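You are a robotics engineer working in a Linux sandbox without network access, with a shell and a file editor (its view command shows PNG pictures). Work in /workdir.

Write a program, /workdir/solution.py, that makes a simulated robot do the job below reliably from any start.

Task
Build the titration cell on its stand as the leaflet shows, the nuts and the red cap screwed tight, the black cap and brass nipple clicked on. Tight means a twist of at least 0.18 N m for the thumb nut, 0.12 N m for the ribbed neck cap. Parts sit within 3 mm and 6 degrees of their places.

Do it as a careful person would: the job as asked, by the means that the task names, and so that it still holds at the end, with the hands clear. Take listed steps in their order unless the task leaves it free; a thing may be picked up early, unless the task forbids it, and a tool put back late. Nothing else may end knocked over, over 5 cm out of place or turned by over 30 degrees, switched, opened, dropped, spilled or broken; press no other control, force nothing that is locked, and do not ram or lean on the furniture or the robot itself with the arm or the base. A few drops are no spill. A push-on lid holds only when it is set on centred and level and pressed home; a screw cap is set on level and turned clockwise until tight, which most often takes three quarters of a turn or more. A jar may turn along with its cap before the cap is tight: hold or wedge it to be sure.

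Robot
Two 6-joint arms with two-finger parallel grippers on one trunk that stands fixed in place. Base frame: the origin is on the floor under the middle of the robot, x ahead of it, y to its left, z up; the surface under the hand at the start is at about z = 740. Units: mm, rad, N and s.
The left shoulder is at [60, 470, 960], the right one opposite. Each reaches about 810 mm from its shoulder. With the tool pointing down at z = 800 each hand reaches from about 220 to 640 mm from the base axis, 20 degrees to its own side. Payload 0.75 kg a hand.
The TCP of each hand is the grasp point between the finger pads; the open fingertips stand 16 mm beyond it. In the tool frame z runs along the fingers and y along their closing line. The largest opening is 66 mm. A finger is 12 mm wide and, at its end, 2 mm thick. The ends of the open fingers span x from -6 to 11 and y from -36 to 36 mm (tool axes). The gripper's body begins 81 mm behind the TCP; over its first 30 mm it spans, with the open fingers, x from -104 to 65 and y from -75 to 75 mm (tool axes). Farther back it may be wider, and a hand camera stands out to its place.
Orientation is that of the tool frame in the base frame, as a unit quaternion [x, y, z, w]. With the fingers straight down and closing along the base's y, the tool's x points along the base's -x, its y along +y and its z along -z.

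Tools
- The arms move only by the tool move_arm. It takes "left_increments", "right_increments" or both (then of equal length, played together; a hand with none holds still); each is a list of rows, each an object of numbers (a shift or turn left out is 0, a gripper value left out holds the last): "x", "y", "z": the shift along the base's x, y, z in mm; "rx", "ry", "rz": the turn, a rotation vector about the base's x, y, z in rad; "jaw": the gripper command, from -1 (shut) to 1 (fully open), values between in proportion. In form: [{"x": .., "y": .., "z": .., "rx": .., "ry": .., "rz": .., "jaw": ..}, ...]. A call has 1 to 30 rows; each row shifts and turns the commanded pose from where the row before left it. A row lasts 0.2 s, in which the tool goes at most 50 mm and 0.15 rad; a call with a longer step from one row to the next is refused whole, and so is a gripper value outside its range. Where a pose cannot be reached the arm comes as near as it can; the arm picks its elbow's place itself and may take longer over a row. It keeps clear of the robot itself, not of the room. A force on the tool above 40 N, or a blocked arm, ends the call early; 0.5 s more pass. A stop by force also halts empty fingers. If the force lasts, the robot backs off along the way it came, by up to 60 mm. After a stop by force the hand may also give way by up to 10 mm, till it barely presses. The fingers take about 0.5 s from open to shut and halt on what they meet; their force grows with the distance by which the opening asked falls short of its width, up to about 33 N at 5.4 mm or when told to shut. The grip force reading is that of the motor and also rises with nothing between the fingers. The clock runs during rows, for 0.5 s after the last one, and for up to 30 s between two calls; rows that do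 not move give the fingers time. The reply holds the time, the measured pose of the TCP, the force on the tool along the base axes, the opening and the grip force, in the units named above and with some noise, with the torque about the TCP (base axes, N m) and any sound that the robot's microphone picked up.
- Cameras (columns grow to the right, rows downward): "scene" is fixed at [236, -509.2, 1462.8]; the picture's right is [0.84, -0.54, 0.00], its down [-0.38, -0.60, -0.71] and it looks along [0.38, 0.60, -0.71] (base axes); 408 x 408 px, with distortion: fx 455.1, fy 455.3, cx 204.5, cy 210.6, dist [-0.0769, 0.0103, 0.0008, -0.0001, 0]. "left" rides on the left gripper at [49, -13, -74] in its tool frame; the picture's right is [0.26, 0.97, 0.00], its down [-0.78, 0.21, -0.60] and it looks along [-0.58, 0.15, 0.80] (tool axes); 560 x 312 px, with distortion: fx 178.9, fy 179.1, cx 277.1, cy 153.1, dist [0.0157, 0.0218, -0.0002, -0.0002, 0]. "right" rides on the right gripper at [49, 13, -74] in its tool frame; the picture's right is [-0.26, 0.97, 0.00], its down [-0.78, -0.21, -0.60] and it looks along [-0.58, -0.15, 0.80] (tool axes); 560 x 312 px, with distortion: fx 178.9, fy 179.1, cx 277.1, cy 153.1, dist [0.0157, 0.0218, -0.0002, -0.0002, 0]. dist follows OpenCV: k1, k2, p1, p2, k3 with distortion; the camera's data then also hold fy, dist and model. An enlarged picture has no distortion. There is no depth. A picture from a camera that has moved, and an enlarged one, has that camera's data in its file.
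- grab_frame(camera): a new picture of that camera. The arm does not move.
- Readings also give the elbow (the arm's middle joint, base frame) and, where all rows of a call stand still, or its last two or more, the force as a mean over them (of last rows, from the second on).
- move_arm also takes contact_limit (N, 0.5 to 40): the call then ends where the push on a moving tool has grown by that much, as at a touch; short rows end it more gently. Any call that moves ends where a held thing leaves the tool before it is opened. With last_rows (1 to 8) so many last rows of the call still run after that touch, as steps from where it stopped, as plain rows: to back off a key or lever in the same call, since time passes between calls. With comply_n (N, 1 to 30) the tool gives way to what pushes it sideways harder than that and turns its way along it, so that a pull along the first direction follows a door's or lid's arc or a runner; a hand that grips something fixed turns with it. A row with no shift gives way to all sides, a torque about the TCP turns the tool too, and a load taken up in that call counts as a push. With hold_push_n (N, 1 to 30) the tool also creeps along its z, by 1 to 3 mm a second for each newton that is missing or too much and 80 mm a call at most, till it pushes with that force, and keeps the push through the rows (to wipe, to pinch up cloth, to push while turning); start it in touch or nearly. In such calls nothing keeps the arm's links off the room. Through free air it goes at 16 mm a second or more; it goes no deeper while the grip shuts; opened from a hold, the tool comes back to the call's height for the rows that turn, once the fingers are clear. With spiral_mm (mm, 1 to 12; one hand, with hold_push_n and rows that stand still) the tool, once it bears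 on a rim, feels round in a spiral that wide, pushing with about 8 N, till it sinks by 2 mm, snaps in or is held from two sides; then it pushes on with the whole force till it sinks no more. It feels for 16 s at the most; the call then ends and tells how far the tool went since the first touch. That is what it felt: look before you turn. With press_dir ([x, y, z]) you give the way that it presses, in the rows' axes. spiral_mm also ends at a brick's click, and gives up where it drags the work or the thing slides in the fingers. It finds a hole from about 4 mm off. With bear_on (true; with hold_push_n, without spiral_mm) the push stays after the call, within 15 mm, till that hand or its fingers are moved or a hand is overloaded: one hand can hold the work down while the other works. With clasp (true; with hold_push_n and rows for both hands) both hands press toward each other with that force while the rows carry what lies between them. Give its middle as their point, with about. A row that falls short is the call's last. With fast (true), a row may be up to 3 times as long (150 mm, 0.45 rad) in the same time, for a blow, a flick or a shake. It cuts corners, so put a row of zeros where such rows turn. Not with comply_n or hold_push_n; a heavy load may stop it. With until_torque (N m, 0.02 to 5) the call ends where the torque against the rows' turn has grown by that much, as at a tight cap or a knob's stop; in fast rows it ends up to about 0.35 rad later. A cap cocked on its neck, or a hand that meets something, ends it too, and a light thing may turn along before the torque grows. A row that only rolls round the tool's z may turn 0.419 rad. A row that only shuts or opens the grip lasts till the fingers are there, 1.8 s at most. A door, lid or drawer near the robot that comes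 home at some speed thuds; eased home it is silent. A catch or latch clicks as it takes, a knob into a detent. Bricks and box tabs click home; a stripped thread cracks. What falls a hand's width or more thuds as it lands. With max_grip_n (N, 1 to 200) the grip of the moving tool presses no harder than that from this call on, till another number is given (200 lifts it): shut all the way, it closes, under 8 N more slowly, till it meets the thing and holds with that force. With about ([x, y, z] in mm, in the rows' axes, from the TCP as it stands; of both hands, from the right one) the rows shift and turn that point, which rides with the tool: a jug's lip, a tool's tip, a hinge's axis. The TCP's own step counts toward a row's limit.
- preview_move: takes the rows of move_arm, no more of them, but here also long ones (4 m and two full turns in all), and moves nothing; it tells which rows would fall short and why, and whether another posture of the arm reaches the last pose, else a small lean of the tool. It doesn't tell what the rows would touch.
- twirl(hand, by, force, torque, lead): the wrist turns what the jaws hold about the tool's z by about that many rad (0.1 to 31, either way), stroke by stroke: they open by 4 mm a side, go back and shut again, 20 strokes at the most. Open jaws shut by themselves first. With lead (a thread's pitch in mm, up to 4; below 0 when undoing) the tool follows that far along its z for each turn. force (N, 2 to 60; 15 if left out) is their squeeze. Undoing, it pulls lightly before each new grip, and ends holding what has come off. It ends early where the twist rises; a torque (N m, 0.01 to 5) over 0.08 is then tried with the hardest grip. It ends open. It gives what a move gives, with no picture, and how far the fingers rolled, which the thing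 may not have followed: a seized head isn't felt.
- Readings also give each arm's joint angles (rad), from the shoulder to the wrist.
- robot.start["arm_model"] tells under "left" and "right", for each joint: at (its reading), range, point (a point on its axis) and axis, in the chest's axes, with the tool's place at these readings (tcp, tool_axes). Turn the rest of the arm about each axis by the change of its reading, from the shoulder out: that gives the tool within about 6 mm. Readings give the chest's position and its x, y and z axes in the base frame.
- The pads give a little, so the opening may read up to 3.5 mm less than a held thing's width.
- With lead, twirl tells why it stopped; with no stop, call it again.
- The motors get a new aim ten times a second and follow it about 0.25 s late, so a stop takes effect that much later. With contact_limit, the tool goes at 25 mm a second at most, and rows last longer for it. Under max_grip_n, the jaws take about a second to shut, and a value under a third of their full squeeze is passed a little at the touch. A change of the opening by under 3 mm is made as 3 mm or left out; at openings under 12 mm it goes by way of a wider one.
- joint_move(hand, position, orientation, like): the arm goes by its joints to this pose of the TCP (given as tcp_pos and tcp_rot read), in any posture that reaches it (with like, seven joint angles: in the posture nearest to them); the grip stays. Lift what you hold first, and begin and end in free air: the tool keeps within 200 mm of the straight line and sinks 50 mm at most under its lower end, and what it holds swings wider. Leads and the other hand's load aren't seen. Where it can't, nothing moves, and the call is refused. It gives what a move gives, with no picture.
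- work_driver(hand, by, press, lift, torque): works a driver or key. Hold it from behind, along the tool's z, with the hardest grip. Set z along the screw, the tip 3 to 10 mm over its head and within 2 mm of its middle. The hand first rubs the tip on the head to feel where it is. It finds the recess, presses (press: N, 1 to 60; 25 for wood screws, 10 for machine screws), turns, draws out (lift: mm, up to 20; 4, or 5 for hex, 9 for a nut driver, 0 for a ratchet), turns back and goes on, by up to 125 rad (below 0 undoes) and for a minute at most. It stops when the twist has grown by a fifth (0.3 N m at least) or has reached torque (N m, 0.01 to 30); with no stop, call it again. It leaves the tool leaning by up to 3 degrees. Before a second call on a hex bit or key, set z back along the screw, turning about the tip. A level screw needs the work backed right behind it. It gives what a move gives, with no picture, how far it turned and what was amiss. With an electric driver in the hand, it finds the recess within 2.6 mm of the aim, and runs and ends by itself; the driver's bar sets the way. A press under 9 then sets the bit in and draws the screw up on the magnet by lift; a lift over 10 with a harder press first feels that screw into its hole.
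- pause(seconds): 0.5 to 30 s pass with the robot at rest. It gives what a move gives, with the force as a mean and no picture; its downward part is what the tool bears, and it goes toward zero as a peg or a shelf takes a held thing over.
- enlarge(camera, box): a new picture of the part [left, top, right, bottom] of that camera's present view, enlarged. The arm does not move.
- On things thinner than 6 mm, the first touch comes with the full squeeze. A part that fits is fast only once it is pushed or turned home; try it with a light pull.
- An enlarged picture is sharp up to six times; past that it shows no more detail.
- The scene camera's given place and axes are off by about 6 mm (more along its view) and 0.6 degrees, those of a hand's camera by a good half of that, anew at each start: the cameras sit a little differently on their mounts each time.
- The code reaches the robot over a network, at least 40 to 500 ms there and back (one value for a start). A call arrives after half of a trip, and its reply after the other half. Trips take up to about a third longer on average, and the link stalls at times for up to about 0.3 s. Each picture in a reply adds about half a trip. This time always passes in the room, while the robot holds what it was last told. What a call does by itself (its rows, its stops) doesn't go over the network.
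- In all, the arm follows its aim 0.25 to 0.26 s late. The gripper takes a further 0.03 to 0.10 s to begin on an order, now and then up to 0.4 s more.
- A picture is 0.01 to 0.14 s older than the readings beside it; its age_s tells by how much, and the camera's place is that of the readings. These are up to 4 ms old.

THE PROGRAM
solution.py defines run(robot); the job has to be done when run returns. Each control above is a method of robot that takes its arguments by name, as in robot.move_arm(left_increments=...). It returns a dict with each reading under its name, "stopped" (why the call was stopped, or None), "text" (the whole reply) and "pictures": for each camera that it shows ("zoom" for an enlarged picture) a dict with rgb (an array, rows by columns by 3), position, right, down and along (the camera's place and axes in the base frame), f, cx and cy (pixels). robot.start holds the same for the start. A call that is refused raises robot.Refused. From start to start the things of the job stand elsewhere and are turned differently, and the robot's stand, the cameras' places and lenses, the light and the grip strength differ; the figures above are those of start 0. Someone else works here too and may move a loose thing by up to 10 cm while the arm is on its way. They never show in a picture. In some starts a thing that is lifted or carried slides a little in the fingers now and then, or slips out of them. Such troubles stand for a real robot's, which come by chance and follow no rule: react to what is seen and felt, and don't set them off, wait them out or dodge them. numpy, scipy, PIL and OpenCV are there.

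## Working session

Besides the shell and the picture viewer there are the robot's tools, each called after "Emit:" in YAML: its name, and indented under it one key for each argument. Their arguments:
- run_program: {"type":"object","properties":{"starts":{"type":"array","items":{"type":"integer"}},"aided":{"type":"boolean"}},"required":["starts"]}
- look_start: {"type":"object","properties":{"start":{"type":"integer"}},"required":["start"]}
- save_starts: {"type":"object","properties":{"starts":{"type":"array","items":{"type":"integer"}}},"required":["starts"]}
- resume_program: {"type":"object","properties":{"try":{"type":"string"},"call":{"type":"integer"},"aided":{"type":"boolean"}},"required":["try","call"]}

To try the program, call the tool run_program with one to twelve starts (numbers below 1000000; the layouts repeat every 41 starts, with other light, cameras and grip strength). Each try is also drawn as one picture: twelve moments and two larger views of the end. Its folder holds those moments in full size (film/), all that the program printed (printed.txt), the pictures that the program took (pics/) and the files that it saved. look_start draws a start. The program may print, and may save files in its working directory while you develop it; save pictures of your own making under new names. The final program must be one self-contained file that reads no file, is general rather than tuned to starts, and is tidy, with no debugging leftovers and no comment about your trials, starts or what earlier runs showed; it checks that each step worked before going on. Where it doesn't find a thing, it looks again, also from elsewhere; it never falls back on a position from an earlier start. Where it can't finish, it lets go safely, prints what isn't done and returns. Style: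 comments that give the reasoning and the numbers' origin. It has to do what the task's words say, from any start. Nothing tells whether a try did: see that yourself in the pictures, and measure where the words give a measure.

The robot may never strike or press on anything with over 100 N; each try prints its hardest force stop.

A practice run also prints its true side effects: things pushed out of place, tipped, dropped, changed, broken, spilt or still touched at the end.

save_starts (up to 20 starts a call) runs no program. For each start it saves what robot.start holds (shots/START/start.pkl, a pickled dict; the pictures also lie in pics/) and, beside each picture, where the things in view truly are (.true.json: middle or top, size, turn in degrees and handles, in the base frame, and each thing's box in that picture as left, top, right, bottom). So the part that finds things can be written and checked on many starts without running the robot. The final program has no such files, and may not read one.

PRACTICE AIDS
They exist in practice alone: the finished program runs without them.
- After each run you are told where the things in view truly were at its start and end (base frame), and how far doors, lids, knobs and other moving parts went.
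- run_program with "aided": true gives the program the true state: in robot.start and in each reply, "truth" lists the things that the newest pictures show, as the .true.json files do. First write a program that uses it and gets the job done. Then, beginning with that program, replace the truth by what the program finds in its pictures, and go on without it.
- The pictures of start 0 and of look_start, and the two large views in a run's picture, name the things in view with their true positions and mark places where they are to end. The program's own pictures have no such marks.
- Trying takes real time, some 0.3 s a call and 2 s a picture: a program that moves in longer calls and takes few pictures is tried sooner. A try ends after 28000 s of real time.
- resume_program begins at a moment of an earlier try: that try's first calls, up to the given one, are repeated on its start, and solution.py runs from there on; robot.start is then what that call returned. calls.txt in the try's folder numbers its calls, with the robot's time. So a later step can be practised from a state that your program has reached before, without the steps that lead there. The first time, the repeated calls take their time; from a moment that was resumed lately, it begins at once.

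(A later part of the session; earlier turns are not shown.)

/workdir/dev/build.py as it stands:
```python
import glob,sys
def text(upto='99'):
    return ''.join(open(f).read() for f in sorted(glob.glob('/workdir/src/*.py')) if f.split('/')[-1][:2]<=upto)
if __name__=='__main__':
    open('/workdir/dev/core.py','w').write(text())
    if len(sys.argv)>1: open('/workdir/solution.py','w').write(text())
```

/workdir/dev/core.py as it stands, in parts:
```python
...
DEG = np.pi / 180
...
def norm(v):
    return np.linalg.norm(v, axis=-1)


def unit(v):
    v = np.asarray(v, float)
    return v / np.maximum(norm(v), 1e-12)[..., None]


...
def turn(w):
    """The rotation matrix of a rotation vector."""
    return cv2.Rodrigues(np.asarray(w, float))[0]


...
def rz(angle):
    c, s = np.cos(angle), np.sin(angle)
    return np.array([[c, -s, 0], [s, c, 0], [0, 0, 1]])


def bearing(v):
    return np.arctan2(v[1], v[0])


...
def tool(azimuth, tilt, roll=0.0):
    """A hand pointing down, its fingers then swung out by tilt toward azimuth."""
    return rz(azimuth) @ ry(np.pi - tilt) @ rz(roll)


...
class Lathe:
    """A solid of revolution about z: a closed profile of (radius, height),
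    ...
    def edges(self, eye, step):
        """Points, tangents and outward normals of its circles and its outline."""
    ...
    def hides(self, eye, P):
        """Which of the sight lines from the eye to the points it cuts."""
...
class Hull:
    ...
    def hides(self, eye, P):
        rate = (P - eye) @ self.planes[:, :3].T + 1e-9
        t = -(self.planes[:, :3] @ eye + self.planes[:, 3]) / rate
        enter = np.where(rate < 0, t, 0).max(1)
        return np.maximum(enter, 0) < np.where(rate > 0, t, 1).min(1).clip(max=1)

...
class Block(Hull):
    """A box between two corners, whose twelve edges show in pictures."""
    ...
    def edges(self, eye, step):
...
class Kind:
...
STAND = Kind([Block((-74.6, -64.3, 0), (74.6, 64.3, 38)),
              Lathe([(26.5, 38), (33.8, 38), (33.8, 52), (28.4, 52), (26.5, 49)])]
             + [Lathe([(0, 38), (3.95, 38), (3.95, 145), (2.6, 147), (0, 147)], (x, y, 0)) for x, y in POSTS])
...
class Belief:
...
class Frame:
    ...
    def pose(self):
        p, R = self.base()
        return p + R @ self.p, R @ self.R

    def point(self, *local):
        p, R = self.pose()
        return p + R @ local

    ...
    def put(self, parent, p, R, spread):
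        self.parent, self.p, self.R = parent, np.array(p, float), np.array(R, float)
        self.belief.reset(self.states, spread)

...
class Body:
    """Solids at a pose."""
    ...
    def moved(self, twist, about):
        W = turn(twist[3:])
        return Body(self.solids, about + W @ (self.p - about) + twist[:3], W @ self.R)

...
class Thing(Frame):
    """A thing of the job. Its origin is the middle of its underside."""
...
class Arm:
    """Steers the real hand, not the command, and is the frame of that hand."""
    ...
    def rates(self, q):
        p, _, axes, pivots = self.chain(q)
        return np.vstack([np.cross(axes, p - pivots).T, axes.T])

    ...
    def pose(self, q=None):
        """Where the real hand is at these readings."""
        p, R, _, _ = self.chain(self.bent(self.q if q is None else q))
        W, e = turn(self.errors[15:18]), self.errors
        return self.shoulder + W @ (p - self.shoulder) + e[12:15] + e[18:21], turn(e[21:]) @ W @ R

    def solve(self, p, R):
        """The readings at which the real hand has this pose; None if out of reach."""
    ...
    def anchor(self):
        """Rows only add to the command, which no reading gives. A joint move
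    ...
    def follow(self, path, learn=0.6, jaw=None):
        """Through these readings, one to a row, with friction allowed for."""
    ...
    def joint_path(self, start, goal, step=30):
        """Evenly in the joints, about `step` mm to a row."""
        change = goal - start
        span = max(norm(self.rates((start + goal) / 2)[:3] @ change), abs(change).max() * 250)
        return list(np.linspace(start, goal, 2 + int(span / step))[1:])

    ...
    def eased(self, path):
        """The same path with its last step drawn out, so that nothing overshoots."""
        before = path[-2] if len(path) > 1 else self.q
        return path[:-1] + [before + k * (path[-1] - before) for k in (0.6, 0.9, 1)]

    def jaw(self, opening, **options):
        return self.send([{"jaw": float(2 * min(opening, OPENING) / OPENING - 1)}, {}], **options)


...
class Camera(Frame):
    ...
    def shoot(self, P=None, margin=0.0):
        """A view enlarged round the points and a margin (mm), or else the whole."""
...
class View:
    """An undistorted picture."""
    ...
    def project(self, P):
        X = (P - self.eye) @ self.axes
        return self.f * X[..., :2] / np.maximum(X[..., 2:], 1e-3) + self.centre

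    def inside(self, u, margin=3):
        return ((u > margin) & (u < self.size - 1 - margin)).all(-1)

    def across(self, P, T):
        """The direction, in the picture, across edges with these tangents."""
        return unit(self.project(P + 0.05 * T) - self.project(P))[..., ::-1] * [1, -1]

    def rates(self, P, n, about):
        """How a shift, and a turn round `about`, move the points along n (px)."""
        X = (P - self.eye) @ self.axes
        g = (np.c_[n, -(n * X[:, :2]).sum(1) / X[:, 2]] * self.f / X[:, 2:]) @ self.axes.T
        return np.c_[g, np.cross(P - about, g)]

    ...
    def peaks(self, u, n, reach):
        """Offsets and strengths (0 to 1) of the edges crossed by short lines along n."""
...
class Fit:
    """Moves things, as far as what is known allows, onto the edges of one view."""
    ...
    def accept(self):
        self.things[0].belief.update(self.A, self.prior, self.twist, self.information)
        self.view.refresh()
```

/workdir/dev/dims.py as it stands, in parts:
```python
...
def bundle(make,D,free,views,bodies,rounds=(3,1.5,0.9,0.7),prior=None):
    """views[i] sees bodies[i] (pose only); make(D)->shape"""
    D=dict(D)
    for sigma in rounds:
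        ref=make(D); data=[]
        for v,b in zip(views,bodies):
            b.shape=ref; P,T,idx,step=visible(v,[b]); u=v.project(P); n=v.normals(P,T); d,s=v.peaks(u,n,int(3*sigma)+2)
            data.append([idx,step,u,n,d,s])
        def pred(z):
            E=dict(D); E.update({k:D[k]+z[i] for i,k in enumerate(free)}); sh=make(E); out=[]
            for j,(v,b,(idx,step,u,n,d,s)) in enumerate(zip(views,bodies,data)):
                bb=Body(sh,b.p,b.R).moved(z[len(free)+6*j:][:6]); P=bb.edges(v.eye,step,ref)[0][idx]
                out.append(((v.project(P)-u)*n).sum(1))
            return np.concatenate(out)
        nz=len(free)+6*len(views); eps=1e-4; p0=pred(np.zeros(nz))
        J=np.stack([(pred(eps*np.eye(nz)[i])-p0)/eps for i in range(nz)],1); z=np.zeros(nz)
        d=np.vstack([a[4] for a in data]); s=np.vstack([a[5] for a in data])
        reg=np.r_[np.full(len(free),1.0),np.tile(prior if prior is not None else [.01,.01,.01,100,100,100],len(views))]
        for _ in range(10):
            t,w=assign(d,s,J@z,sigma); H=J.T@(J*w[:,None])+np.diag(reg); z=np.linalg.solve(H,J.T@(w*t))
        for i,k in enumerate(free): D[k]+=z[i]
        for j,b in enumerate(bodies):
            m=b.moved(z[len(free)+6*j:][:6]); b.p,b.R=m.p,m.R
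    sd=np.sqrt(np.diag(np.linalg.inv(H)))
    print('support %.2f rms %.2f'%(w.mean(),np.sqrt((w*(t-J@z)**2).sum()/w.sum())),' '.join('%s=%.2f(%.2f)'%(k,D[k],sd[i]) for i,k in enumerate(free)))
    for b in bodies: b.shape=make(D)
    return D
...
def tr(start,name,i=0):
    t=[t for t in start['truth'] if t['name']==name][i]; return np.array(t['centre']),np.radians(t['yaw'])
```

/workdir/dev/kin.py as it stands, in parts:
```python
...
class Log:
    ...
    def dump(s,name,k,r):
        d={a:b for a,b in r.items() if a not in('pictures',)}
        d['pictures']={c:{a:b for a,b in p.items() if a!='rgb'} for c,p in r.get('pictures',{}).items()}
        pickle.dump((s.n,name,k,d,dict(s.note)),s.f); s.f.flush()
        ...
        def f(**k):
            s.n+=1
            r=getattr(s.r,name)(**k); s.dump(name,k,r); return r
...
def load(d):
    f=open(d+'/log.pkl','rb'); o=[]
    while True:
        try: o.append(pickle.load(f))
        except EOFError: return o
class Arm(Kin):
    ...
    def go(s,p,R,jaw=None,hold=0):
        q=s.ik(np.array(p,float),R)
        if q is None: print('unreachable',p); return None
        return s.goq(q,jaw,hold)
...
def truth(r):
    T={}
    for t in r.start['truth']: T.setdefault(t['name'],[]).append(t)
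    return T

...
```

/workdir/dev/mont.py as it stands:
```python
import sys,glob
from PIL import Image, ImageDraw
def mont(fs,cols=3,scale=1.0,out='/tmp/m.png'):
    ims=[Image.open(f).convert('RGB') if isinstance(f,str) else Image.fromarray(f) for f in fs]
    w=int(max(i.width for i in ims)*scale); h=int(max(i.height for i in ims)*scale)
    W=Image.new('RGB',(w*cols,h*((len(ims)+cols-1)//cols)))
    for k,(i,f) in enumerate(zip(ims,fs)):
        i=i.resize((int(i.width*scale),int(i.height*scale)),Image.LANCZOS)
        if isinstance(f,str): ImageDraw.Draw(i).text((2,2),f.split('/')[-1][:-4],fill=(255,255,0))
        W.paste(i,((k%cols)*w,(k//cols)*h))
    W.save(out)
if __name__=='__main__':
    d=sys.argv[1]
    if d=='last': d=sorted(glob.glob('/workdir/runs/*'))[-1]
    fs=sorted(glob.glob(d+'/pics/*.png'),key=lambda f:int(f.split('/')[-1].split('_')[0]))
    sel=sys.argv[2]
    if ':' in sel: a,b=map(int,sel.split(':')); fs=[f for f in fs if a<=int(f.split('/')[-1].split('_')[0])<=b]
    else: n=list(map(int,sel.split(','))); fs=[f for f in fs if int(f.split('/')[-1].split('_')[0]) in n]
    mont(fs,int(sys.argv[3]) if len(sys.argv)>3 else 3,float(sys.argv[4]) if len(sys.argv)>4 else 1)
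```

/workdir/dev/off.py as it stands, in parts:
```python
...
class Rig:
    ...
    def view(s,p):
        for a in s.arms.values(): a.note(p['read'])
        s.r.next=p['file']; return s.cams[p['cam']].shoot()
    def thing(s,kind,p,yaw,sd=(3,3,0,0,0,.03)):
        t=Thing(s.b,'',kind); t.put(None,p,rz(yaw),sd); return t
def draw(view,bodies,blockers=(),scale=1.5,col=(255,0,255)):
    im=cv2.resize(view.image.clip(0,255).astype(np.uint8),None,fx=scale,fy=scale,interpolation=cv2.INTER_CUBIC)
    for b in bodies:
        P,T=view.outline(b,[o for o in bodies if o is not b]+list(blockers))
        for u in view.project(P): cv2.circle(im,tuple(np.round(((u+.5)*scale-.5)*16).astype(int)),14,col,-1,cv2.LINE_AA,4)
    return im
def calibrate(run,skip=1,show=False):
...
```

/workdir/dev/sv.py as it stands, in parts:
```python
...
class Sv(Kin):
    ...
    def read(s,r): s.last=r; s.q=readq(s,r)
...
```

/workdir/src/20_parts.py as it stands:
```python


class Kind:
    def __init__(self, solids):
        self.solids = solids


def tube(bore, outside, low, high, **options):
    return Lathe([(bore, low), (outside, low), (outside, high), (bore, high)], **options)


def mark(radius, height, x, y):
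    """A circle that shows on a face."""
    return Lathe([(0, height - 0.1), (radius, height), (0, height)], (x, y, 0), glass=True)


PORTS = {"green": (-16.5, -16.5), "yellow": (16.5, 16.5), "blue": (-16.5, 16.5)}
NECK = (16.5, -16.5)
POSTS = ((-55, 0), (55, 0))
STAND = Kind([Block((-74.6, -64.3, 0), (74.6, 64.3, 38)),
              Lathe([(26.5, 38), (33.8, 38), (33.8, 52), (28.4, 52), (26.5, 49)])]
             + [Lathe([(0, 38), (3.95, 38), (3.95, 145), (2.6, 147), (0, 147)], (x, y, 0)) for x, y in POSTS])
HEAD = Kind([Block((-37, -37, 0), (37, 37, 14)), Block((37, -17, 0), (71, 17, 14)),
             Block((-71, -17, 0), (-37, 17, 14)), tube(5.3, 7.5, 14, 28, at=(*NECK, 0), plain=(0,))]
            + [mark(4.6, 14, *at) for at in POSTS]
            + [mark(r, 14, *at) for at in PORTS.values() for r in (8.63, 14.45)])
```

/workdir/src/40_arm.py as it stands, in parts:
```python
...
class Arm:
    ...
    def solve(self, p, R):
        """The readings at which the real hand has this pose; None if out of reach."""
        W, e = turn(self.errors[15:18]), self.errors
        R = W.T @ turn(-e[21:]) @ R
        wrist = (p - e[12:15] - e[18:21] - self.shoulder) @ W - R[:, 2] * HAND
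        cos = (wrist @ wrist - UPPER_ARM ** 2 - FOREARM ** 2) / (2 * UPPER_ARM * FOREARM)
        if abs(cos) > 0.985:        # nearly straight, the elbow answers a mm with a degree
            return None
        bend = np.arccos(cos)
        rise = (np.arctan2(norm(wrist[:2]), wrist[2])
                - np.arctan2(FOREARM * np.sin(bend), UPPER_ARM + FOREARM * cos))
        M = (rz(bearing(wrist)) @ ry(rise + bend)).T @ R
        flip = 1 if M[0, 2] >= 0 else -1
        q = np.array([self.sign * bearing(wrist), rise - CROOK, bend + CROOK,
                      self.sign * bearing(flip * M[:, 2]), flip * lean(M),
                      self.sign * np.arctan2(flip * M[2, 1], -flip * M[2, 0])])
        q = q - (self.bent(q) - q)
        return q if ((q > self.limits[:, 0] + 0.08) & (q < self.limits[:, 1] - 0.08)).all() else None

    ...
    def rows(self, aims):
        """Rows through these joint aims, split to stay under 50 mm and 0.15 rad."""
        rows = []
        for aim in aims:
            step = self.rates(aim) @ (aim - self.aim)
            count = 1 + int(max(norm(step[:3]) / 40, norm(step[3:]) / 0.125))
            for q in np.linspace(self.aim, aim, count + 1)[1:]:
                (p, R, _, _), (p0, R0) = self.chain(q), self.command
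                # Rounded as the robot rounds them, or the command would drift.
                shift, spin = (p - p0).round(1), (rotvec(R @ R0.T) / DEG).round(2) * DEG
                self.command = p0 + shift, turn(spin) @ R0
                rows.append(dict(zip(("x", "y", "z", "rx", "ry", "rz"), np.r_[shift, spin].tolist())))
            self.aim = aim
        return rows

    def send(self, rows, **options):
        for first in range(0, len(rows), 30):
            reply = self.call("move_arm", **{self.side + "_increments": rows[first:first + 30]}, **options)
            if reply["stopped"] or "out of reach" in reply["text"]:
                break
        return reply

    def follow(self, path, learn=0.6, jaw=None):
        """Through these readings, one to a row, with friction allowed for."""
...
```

View /tmp/m.png

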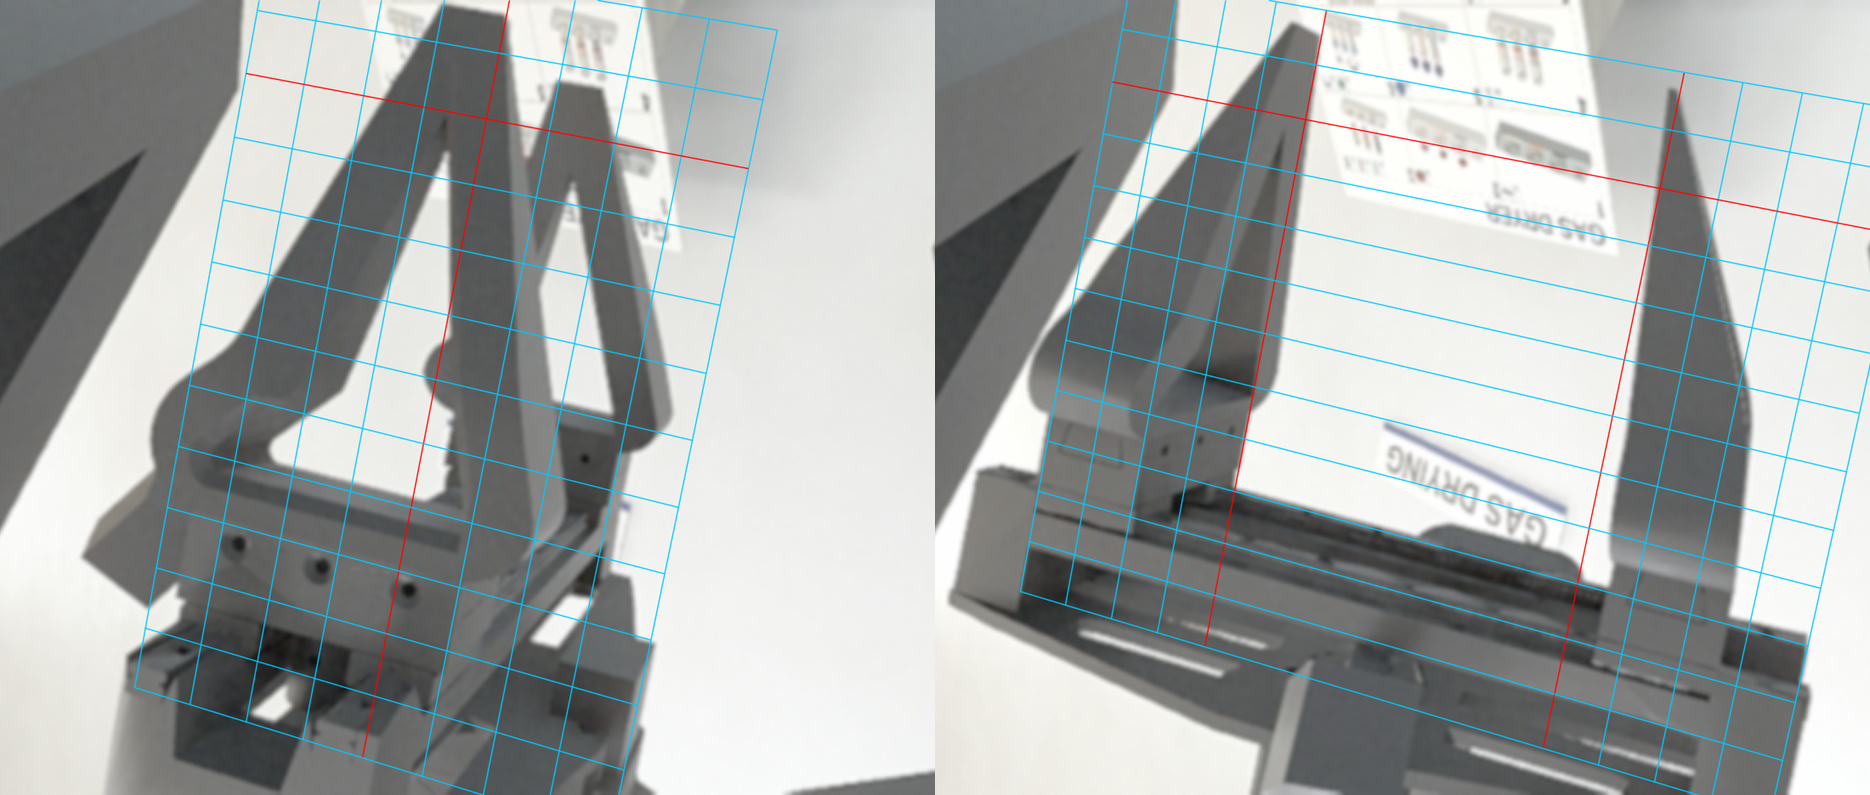

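```bash
cd /workdir; cat > dev/fitdims.py <<'E'
from off import *
def fitdims(make,D,free,views,poses,sigmas=(3,2,1.4,0.9,0.7),cam=(.3,.3,.3,.002,.002,.002),blockers=None,sd0=1.5):
    """views[i]=(view,k): sees the object at poses[k]=[x,y,z,yaw] (x,y,yaw free); each view has a small own error"""
    D=dict(D); nf=len(free); npz=3*len(poses); tw=np.zeros((len(views),6)); N=nf+npz+6*len(views)
    def body(E,k,j):
        b=Body(make(E),np.array(poses[k][:3],float),rz(poses[k][3])); return b.moved(tw[j],b.middle) if j is not None else b
    for sigma in sigmas:
        Js=[];ds=[];ss=[]
        for j,(v,k) in enumerate(views):
            b=body(D,k,j); step=max(5.0137*norm(b.middle-v.eye)/v.f,.4137); P,T,Nn=b.edges(v.eye,step); idx=np.flatnonzero(v.inside(v.project(P)))
            for o in [b]+(blockers[j] if blockers else []): idx=idx[~o.hides(v.eye,P[idx]+.25*Nn[idx])]
            if getattr(v,'mask',None) is not None:
                u=v.project(P[idx]).astype(int); idx=idx[~v.mask[u[:,1],u[:,0]]]
            if len(idx)<5: continue
            u=v.project(P[idx]); n=v.across(P[idx],T[idx]); d,s=v.peaks(u,n,int(3*sigma)+2); J=np.zeros((len(idx),N))
            for i,key in enumerate(free):
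                for eps in (1e-4,-1e-4):
                    E=dict(D); E[key]+=eps; P2=Body(make(E),b.p,b.R).edges(v.eye,step)[0]
                    if len(P2)==len(P): J[:,i]=((v.project(P2[idx])-u)*n).sum(1)/eps; break
            J[:,nf+3*k:nf+3*k+3]=v.rates(P[idx],n,b.p)[:,[0,1,5]]; J[:,nf+npz+6*j:][:,:6]=v.rates(P[idx],n,b.middle)
            Js.append(J); ds.append(d); ss.append(s)
        J,d,s=np.vstack(Js),np.vstack(ds),np.vstack(ss); z=np.zeros(N)
        reg=np.r_[np.full(nf,1/sd0**2),np.tile([.01,.01,100],len(poses)),np.tile(1/np.square(cam),len(views))]; z0=np.r_[np.zeros(nf+npz),tw.ravel()]
        for _ in range(10):
            r=s*np.exp(-.5*((d-(J@z)[:,None])/sigma)**2); tot=r.sum(1); t=(r*d).sum(1)/(tot+1e-9); w=tot/(tot+.25)/(4*sigma**2)
            H=J.T@(J*w[:,None])+np.diag(reg); z=np.linalg.solve(H,J.T@(w*t)-reg*z0)
        for i,key in enumerate(free): D[key]+=z[i]
        for k,p in enumerate(poses): p[0]+=z[nf+3*k]; p[1]+=z[nf+3*k+1]; p[3]+=z[nf+3*k+2]
        tw+=z[nf+npz:].reshape(-1,6)
    sd=np.sqrt(np.diag(np.linalg.inv(H)))
    print('support %.2f rms %.2f'%((tot/(tot+.25)).mean(),np.sqrt((w*(t-J@z)**2).sum()/w.sum())),' '.join('%s=%.2f(%.2f)'%(k,D[k],sd[i]) for i,k in enumerate(free)))
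    return D,[body(D,k,j) for j,(v,k) in enumerate(views)]
def darkmask(v):
    g=v.image.max(2); m=(g<75).astype(np.uint8); m=cv2.morphologyEx(m,cv2.MORPH_OPEN,np.ones((9,9)))
    n,l,st,_=cv2.connectedComponentsWithStats(m); out=np.zeros(m.shape,np.uint8)
    for i in range(1,n):
        if st[i,1]+st[i,3]>=m.shape[0]: out[l==i]=1
    return cv2.dilate(out,np.ones((9,9)))>0
E
cat > /tmp/t.py <<'E'
import sys; sys.path.insert(0,'/workdir/dev')
from fitdims import *
def tray(D):
    H=D['H']
    S=[Block([-D['a'],-D['b'],0],[D['a2'],D['b2_'],H])]
    for x in (-82.5,-27.5,27.5): S.append(Lathe([(5.5,4),(D['s1'],4),(D['s1'],D['sz']),(D['s2'],D['sz']),(D['s2'],D['st']),(D['sc'],D['st']),(D['si'],D['sd'])],(x,-27.5,0)))
    for x in (-82.5,-27.5): S.append(Lathe([(4.6,4),(D['p1'],4),(D['p1'],D['pt']),(D['pc'],D['pt']),(D['pi'],D['pd'])],(x,27.5,0)))
    S.append(Lathe([(0,4),(D['b1'],4),(D['b1'],D['bz']),(D['b2'],D['bt']),(0,D['bt'])],(27.5,27.5,0)))
    S.append(Lathe([(0,4),(5,4),(5,D['ez']),(D['e1'],D['ez']),(D['e1'],D['et']),(0,D['et'])],(82.5,-27.5,0)))
    S.append(Lathe([(0,4),(5,4),(5,D['vz']),(D['v1'],D['vz']),(D['v1'],D['vt']-1),(D['v1']-1,D['vt']),(0,D['vt'])],(82.5,27.5,0)))
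    return S
for run in (0,3):
    g=calibrate(run,2); c,yaw=tr(g.r.start,'small stir bar'); c=c-rz(yaw)@[27.5,27.5,0]
    D=dict(H=8,a=108,a2=108,b=52,b2_=50,s1=8.2,sz=15,s2=10.5,st=25,sc=7.3,si=5.7,sd=23.4,p1=9,pt=83.5,pc=6.2,pi=4.7,pd=82,b1=4.3,bz=27,b2=3,bt=29,ez=13,e1=7.5,et=19,vz=13,v1=8,vt=25)
    T=g.thing(Kind(tray(D)),[c[0],c[1],740],yaw,(.4,.4,0,0,0,.005)); V=[]
    for p in [p for p in g.r.pics if p['note']['tag']=='tray'][::2]:
        v=g.view(p); f=Fit(v,[T],[]).run(); b=f.bodies[0]
        # move the camera so that the thing fits
        W=turn(-f.twist[3:]); v.eye=b.middle+W@(v.eye-b.middle-f.twist[:3]); v.axes=W@v.axes; v.mask=darkmask(v); V.append((v,0))
    poses=[[c[0],c[1],740,yaw]]
    D,B=fitdims(tray,D,['H','a','b','a2','b2_'],V,poses,(6,5,4,3,2),cam=(1,1,1,.006,.006,.006))
    D,B=fitdims(tray,D,[k for k in D if k not in('st',)],V,poses,(1.5,1,.8,.7),cam=(1,1,1,.006,.006,.006))
mont([draw(v,[b]) for (v,_),b in list(zip(V,B))[1:5]],2)
E
python3 /tmp/t.py
```

```text
support 0.79 rms 0.71 H=5.86(0.34) a=107.62(0.33) b=52.48(0.09) a2=111.07(0.19) b2_=50.47(0.25)
support 0.74 rms 0.34 H=9.94(0.14) a=105.37(0.14) a2=109.97(0.08) b=52.40(0.04) b2_=47.86(0.11) s1=8.05(0.40) sz=16.59(0.16) s2=10.44(0.03) sc=5.54(0.05) si=5.56(0.06) sd=24.00(0.20) p1=8.90(0.02) pt=83.38(0.11) pc=4.35(0.07) pi=4.43(0.10) pd=82.79(0.22) b1=4.00(0.06) bz=28.21(0.21) b2=3.75(0.08) bt=28.21(0.20) ez=18.74(0.24) e1=7.59(0.05) et=18.74(0.24) vz=14.16(0.28) v1=7.87(0.05) vt=25.41(0.16)
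support 0.78 rms 0.79 H=5.32(0.26) a=106.72(0.18) b=52.58(0.10) a2=112.68(0.24) b2_=50.97(0.21)
support 0.70 rms 0.42 H=4.43(0.11) a=106.68(0.08) a2=113.39(0.11) b=52.44(0.04) b2_=51.37(0.09) s1=8.26(0.24) sz=16.43(0.17) s2=10.44(0.03) sc=5.52(0.04) si=5.56(0.06) sd=23.93(0.21) p1=8.94(0.02) pt=83.28(0.11) pc=4.39(0.06) pi=4.43(0.09) pd=82.68(0.21) b1=4.07(0.06) bz=27.78(0.21) b2=3.75(0.09) bt=27.79(0.21) ez=13.60(0.30) e1=7.54(0.06) et=18.62(0.18) vz=13.68(0.26) v1=7.86(0.05) vt=24.80(0.16)
```

View /tmp/m.png

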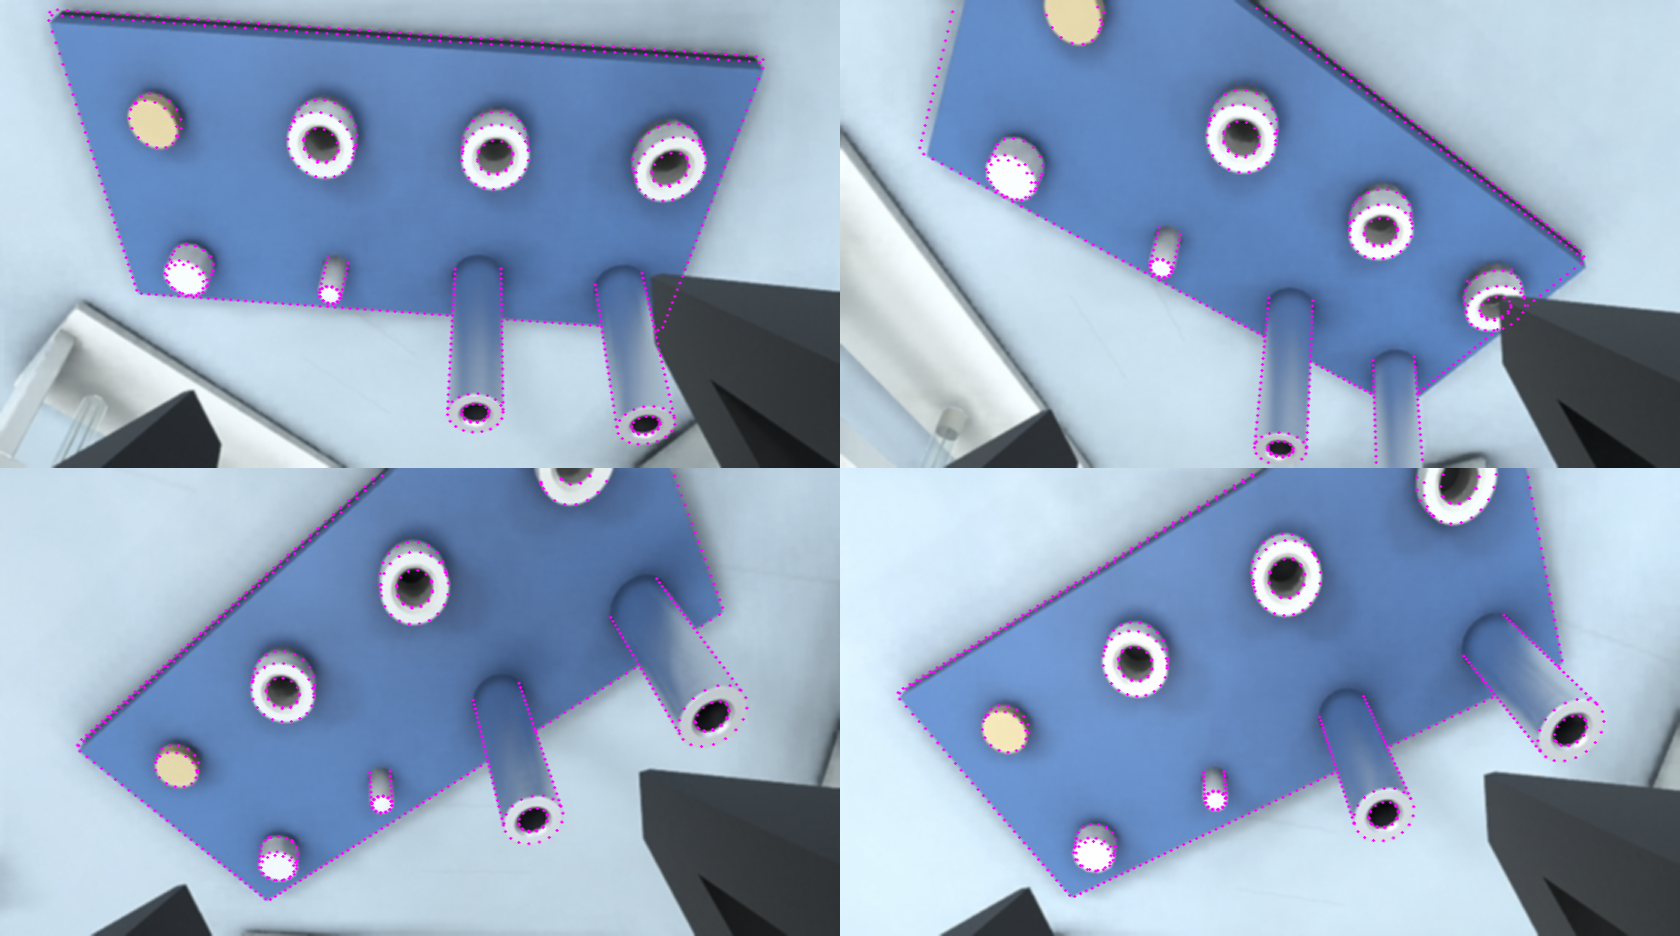

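```bash
cd /workdir; cat >> src/20_parts.py <<'E'
TRAY = Kind([Block((-105.4, -52.4, 0), (110, 47.9, 10))])
E
cat > dev/live.py <<'E'
import sys,pickle
sys.path.insert(0,'/workdir/dev')
from core import *
from kin import Log,truth
class Rig:
    def __init__(s,robot):
        s.r=Log(robot); s.b=Belief(); s.arms={a:Arm(s.r,s.b,a) for a in('left','right')}
        s.L,s.R=s.arms['left'],s.arms['right']; s.L.other,s.R.other=s.R,s.L
        s.cams={a:Camera(s.r,s.b,a,s.arms.get(a)) for a in('left','right','scene')}
        s.L.anchor(); s.R.anchor(); s.T=truth(s.r)
    def thing(s,kind,name,i=0,sd=(.4,.4,0,0,0,.006),z=None):
        d=s.T[name][i]; t=Thing(s.b,name,kind); t.put(None,[*d['centre'][:2],z or d['foot_top_z'][0]],rz(d['yaw']*DEG),sd); return t
    def go(s,a,p,R):
        q=a.solve(np.array(p,float),R)
        if q is None: print('unreachable',p); return False
        a.follow(a.eased(a.joint_path(a.q,q))); return True
    def viewpose(s,a,P,tilt,dist,daz=0,roll=0,off=-.45):
        c=s.cams[a.side]; P=np.array(P,float); R=tool(bearing(P-a.shoulder)+daz,tilt,roll)
        return P-R@(c.p+c.R@unit([0,off,1])*dist),R
    def view(s,a,P,rad,*args,zmin=0,**k):
        p,R=s.viewpose(a,P,*args,**k)
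        if p[2]<zmin: print('low',P,p); return
        if s.go(a,p,R): return s.cams[a.side].shoot(np.array([P],float),rad)
E
cat > solution.py <<'E'
import sys; sys.path.insert(0,'/workdir/dev')
from live import *
def run(robot):
    g=Rig(robot); L,R=g.L,g.R; S=g.thing(STAND,'cell stand'); rec=[]
    def keep(tag,v):
        if v is not None: rec.append((tag,v.image.astype(np.float16),v.f,v.centre,v.camera.name,{a:(b.q,b.gap) for a,b in g.arms.items()}))
    def park(a): g.go(a,[330,-a.sign*330,1010],tool(a.sign*.5,0.2))
    park(R)
    for a in (L,R):
        for tilt,daz,roll in ((.1,0,0),(.7,-.4,.5),(.6,.4,-.6),(.3,.3,1.2),(.4,-.3,-1.2),(.75,0,0)):
            v=g.view(a,S.point(0,0,60),95,tilt,290,daz,roll,zmin=930)
            if v: f=Fit(v,[S],[]).run(); print(a.side,f.support.round(2),f.twist[:3].round(1)); f.accept(); keep('stand',v)
        park(a)
    c=lambda n:np.array(g.T[n][0]['centre'])
    for tag,P,rad in (('nut',[522,317,748],22),('red',[610,410,750],35),('black',[580,310,749],30),('nipple',[560,260,752],30),('cup',c('cell cup'),55),('gasket',c('cell gasket'),45),('neck',c('cell head')+[-15,-17,8],22)):
        for tilt,dist,daz in ((.15,215,0),(.55,215,-.3),(.85,235,.3)):
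            if tag=='gasket': daz=-abs(daz)-.2; dist+=40
            keep(tag,g.view(L,P,rad,tilt,dist,daz,zmin=845))
    g.go(L,[400,300,1000],tool(-.5,.2)); park(L)
    for tag,P,rad in (('rack',(c('generator electrode')+c('bead tube'))/2-[0,0,25],100),('gas',c('gas inlet')+[0,0,35],28),('gen',c('generator electrode')+[0,0,35],28),('bead',c('bead tube')+[0,0,5],35),('ind',c('indicator electrode')+[0,0,35],28)):
        for tilt,dist,daz in ((.45,250,-.1),(.9,250,-.5),(1.0,250,.2)):
            keep(tag,g.view(R,P,rad,tilt,dist+(60 if tag=='rack' else 0),daz,zmin=870))
    g.go(R,[400,-250,1000],tool(.5,.2)); park(R)
    # the left gripper, seen by the right camera
    P=np.array([360,40,1010.])
    g.go(R,*g.viewpose(R,P+[0,0,30],1.25,215,off=-.25))
    for tilt,roll in [(0,r) for r in np.arange(-2.6,2.7,.52)]+[(.9,0),(.9,1.5),(.9,-1.5)]:
        if g.go(L,P,tool(-.9,tilt,roll)): keep('hand',g.cams['right'].shoot(np.array([L.point(0,0,-45)]),85))
    g.go(L,[400,300,950],tool(-.5,.0))
    for gap in (66,40,21,8):
        L.jaw(gap); keep('own',g.cams['left'].shoot(np.array([L.point(0,0,0)]),45))
    for a in g.arms.values(): a.robot=None
    for a in g.cams.values(): a.robot=None
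    pickle.dump((g.arms,g.cams,g.T,rec),open('rec.pkl','wb'))
E
python3 dev/build.py
```

```text
(no output)
```

Emit:
run_program:
  starts: [0]
  aided: true

```text
start 0: the program crashed; ended at 139 s after 67 calls; force stops 0; side effects: none; picture: runs/017_start0/film.png
truly, at the start (base frame, mm): cell stand middle [466.0, 80.0, 813.0], turned -92.0 degrees; cell cup middle [625.0, 138.0, 777.0], turned -81.0 degrees; cell gasket middle [417.0, 219.0, 745.0], turned -93.0 degrees; cell head middle [359.0, 355.0, 754.0], turned -86.0 degrees; spacer middle [514.0, -58.0, 784.0], turned -90.0 degrees; spacer middle [514.0, -113.0, 784.0], turned -90.0 degrees; small stir bar middle [514.0, -168.0, 756.0], turned -90.0 degrees; joint sleeve middle [459.0, -58.0, 754.0], turned -90.0 degrees; joint sleeve middle [459.0, -113.0, 754.0], turned -90.0 degrees; joint sleeve middle [459.0, -168.0, 754.0], turned -90.0 degrees; septum plug middle [459.0, -223.0, 751.0], turned -90.0 degrees; generator electrode middle [653.0, -80.0, 806.0], turned -90.0 degrees; indicator electrode middle [653.0, -180.0, 810.0], turned -90.0 degrees; gas inlet middle [653.0, -30.0, 807.0], turned -90.0 degrees; bead tube middle [653.0, -130.0, 848.0], turned -90.0 degrees; vent stopper middle [514.0, -223.0, 754.0], turned -90.0 degrees
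truly, at the end (base frame, mm): cell stand middle [466.0, 80.0, 813.0], turned -92.0 degrees; cell cup middle [625.0, 138.0, 777.0], turned -81.0 degrees; cell gasket middle [417.0, 219.0, 745.0], turned -93.0 degrees; cell head middle [359.0, 355.0, 754.0], turned -86.0 degrees; spacer middle [514.0, -113.0, 784.0], turned -90.0 degrees; small stir bar middle [514.0, -168.0, 756.0], turned -90.0 degrees; joint sleeve middle [459.0, -58.0, 754.0], turned -90.0 degrees; joint sleeve middle [459.0, -168.0, 754.0], turned -90.0 degrees; septum plug middle [459.0, -223.0, 751.0], turned -90.0 degrees; generator electrode middle [653.0, -80.0, 806.0], turned -90.0 degrees; indicator electrode middle [653.0, -180.0, 810.0], turned -90.0 degrees; gas inlet middle [653.0, -30.0, 807.0], turned -90.0 degrees; bead tube middle [653.0, -130.0, 848.0], turned -90.0 degrees; vent stopper middle [514.0, -223.0, 754.0], turned -90.0 degrees; thumb nut middle [617.0, 226.0, 748.0], turned -121.0 degrees; thumb nut middle [522.0, 317.0, 748.0], turned -73.0 degrees
left [0.75] [-3.1 -3.7  1.1]
left [0.75] [-2.1  0.1  1.1]
left [0.73] [ 0.7 -0.2  0.1]
left [0.75] [-0.3 -0.4 -0.1]
left [0.73] [ 0.3 -0.   0.2]
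left [0.68] [-0. -0.  0.]
unreachable [ 444.72319999   56.08823928 1007.21928767]
right [0.7] [-0.9  6.2  4.4]
right [0.73] [-4.9 -2.1 -2.1]
unreachable [433.68662721  27.00826017 999.83751982]
right [0.72] [-0.2  0.6 -0.1]
right [0.69] [-0.2 -0.3  0.2]
unreachable [611.43460884 144.69671928 914.42954754]
Traceback (most recent call last):
  File "solution.py", line 19, in run
    g.go(L,[400,300,1000],tool(-.5,.2)); park(L)
    ~~~~^^^^^^^^^^^^^^^^^^^^^^^^^^^^^^^
  File "/workdir/dev/live.py", line 16, in go
    a.follow(a.eased(a.joint_path(a.q,q))); return True
    ~~~~~~~~^^^^^^^^^^^^^^^^^^^^^^^^^^^^^^
  File "/workdir/dev/core.py", line 542, in follow
    reply = self.send(rows)
  File "/workdir/dev/core.py", line 527, in send
    reply = self.call("move_arm", **{self.side + "_increments": rows[first:first + 30]}, **options)
  File "/workdir/dev/core.py", line 489, in call
    reply = getattr(self.robot, name)(**arguments)
  File "/workdir/dev/kin.py", line 49, in f
    r=getattr(s.r,name)(**k); s.dump(name,k,r); return r
Refused: row 1 steps farther than a row can; nothing moved
```

```bash
cd /workdir; python3 - <<'E'
import sys; sys.path.insert(0,'dev')
from kin import *
o=load('runs/017_start0')
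for n,name,kw,r,note in o[-6:]:
    if name=='move_arm': print(n,len(kw['left_increments']),kw['left_increments'][0],kw['left_increments'][-1],[k for k in r if 'reach' in k],r['left_joint angles'],r['left_tcp_pos'])
print(r['text'] if 'text' in r else r)
E
```

```text
61 23 {'x': 0.0, 'y': -6.1, 'z': 9.7, 'rx': 0.004014257279586958, 'ry': 0.027052603405912107, 'rz': -0.016231562043547264} {'x': 0.5, 'y': -0.0, 'z': 0.6, 'rx': 0.002617993877991494, 'ry': -0.0033161255787892262, 'rz': 0.005061454830783556} [] [0.428, -0.129, 0.0, 2.293, 0.023, 0.829, -0.019] [330.5, 343.6, 899.7]
63 13 {'x': -7.9, 'y': 3.6, 'z': -6.1, 'rx': -0.04642575810304917, 'ry': -0.0015707963267948964, 'rz': -0.044331363000655974} {'x': -0.3, 'y': 0.7, 'z': -0.2, 'rx': 0.0012217304763960308, 'ry': -0.004363323129985824, 'rz': -0.00017453292519943296} [] [0.098, -0.386, 0.0, 2.724, 0.789, 0.461, -1.283] [295.9, 383.8, 882.4]
65 30 {'x': -16.1, 'y': -5.4, 'z': -13.8, 'rx': 0.004886921905584123, 'ry': 0.09494591130849153, 'rz': 0.0015707963267948964} {'x': 1.8, 'y': -8.7, 'z': 3.9, 'rx': -0.05550147021341968, 'ry': -0.04293509959906051, 'rz': -0.010821041362364843} ['left hand out of reach, approached as far as the arm can'] [0.447, -0.365, 0.0, 2.796, 0.183, 0.557, -0.258] [210.5, 376.6, 837.9]
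6.01 times; it has an f, cx and cy of its own
```

```bash
cd /workdir; python3 - <<'E'
s=open('src/40_arm.py').read()
s=s.replace("""        if abs(cos) > 0.985:        # nearly straight, the elbow answers a mm with a degree
""","""        # Nearly straight, the elbow answers a mm with a degree; folded up, the
        # hand comes too near the upper arm and the trunk.
        if not -0.75 < cos < 0.985:
""")
s=s.replace("""            step = self.rates(aim) @ (aim - self.aim)
            count = 1 + int(max(norm(step[:3]) / 40, norm(step[3:]) / 0.125))
""","""            steps = np.array([self.rates(q) @ (aim - self.aim) for q in (self.aim, (self.aim + aim) / 2, aim)])
            count = 1 + int(max(norm(steps[:, :3]).max() / 42, norm(steps[:, 3:]).max() / 0.13))
""")
s=s.replace("""            if reply["stopped"] or "out of reach" in reply["text"]:
                break
""","""            if reply["stopped"] or "out of reach" in reply["text"]:
                print("halt", reply["stopped"], self.side, self.q.round(2))
                self.anchor()
                break
""")
open('src/40_arm.py','w').write(s)
s=open('solution.py').read()
s=s.replace("daz=-abs(daz)-.2; dist+=40","daz=-.3 if tilt<.8 else .4")
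open('solution.py','w').write(s)
E
python3 dev/build.py
```

```text
(no output)
```

Emit:
run_program:
  starts: [0]
  aided: true

```text
start 0: the program ran to its end; ended at 262 s after 132 calls; force stops 0; side effects: none; picture: runs/018_start0/film.png
truly, at the start (base frame, mm): cell stand middle [466.0, 80.0, 813.0], turned -92.0 degrees; cell cup middle [625.0, 138.0, 777.0], turned -81.0 degrees; cell gasket middle [417.0, 219.0, 745.0], turned -93.0 degrees; cell head middle [359.0, 355.0, 754.0], turned -86.0 degrees; spacer middle [514.0, -58.0, 784.0], turned -90.0 degrees; spacer middle [514.0, -113.0, 784.0], turned -90.0 degrees; small stir bar middle [514.0, -168.0, 756.0], turned -90.0 degrees; joint sleeve middle [459.0, -58.0, 754.0], turned -90.0 degrees; joint sleeve middle [459.0, -113.0, 754.0], turned -90.0 degrees; joint sleeve middle [459.0, -168.0, 754.0], turned -90.0 degrees; septum plug middle [459.0, -223.0, 751.0], turned -90.0 degrees; generator electrode middle [653.0, -80.0, 806.0], turned -90.0 degrees; indicator electrode middle [653.0, -180.0, 810.0], turned -90.0 degrees; gas inlet middle [653.0, -30.0, 807.0], turned -90.0 degrees; bead tube middle [653.0, -130.0, 848.0], turned -90.0 degrees; vent stopper middle [514.0, -223.0, 754.0], turned -90.0 degrees
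truly, at the end (base frame, mm): cell stand middle [466.0, 80.0, 813.0], turned -92.0 degrees; cell cup middle [625.0, 138.0, 777.0], turned -81.0 degrees; cell gasket middle [417.0, 219.0, 745.0], turned -93.0 degrees; cell head middle [359.0, 355.0, 754.0], turned -86.0 degrees; spacer middle [514.0, -58.0, 784.0], turned -90.0 degrees; spacer middle [514.0, -113.0, 784.0], turned -90.0 degrees; small stir bar middle [514.0, -168.0, 756.0], turned -90.0 degrees; joint sleeve middle [459.0, -58.0, 754.0], turned -90.0 degrees; joint sleeve middle [459.0, -113.0, 754.0], turned -90.0 degrees; joint sleeve middle [459.0, -168.0, 754.0], turned -90.0 degrees; septum plug middle [459.0, -223.0, 751.0], turned -90.0 degrees; generator electrode middle [653.0, -80.0, 806.0], turned -90.0 degrees; indicator electrode middle [653.0, -180.0, 810.0], turned -90.0 degrees; gas inlet middle [653.0, -30.0, 807.0], turned -90.0 degrees; bead tube middle [653.0, -130.0, 848.0], turned -90.0 degrees; vent stopper middle [514.0, -223.0, 754.0], turned -90.0 degrees
left [0.75] [-3.3 -3.8  1. ]
left [0.74] [-2.   0.4  1.3]
left [0.73] [ 0.8 -0.1  0.1]
left [0.75] [-0.1 -0.6 -0.2]
left [0.73] [0.1 0.  0.1]
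left [0.68] [-0.1 -0.2  0.3]
unreachable [ 444.71509709   56.09206394 1007.21928767]
right [0.69] [-0.9  6.1  4.3]
right [0.72] [-4.7 -1.5 -1.5]
unreachable [433.84393637  26.66935267 999.98231563]
right [0.72] [-0.6  0.1 -0.3]
right [0.69] [-0.4 -0.2  0.3]
unreachable [611.44855374 144.65052268 914.31556129]
unreachable [293.29686065 382.3266514  882.61415404]
unreachable [227.44440731 351.60353128 867.21276009]
unreachable [585.09322713 -66.55935851 994.22395326]
```

```bash
cd /workdir; cat > dev/rec.py <<'E'
from fitdims import *
def recs(d):
    arms,cams,T,rec=pickle.load(open(d+'/rec.pkl','rb')); out={}
    for tag,im,f,c,cam,rd in rec:
        for a,(q,gap) in rd.items(): arms[a].q=q; arms[a].gap=gap; arms[a].errors[18:]=0
        v=View(cams[cam],dict(rgb=im.astype(np.float32),f=f,cx=c[0],cy=c[1])); v.image=im.astype(np.float32); v.hands={a:(*b.pose(),b.gap) for a,b in arms.items()}
        out.setdefault(tag,[]).append(v)
    return arms,cams,T,out
E
cat > /tmp/g.py <<'E'
import sys; sys.path.insert(0,'/workdir/dev')
from rec import *
arms,cams,T,V=recs('runs/018_start0'); print({k:len(v) for k,v in V.items()})
mont([v.image.astype(np.uint8) for v in V['hand']+V['own']],4,.8)
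E
python3 /tmp/g.py
```

```text
{'stand': 10, 'nut': 3, 'red': 3, 'black': 3, 'nipple': 3, 'cup': 2, 'gasket': 3, 'neck': 1, 'rack': 3, 'gas': 2, 'gen': 3, 'bead': 3, 'ind': 3, 'hand': 14, 'own': 4}
```

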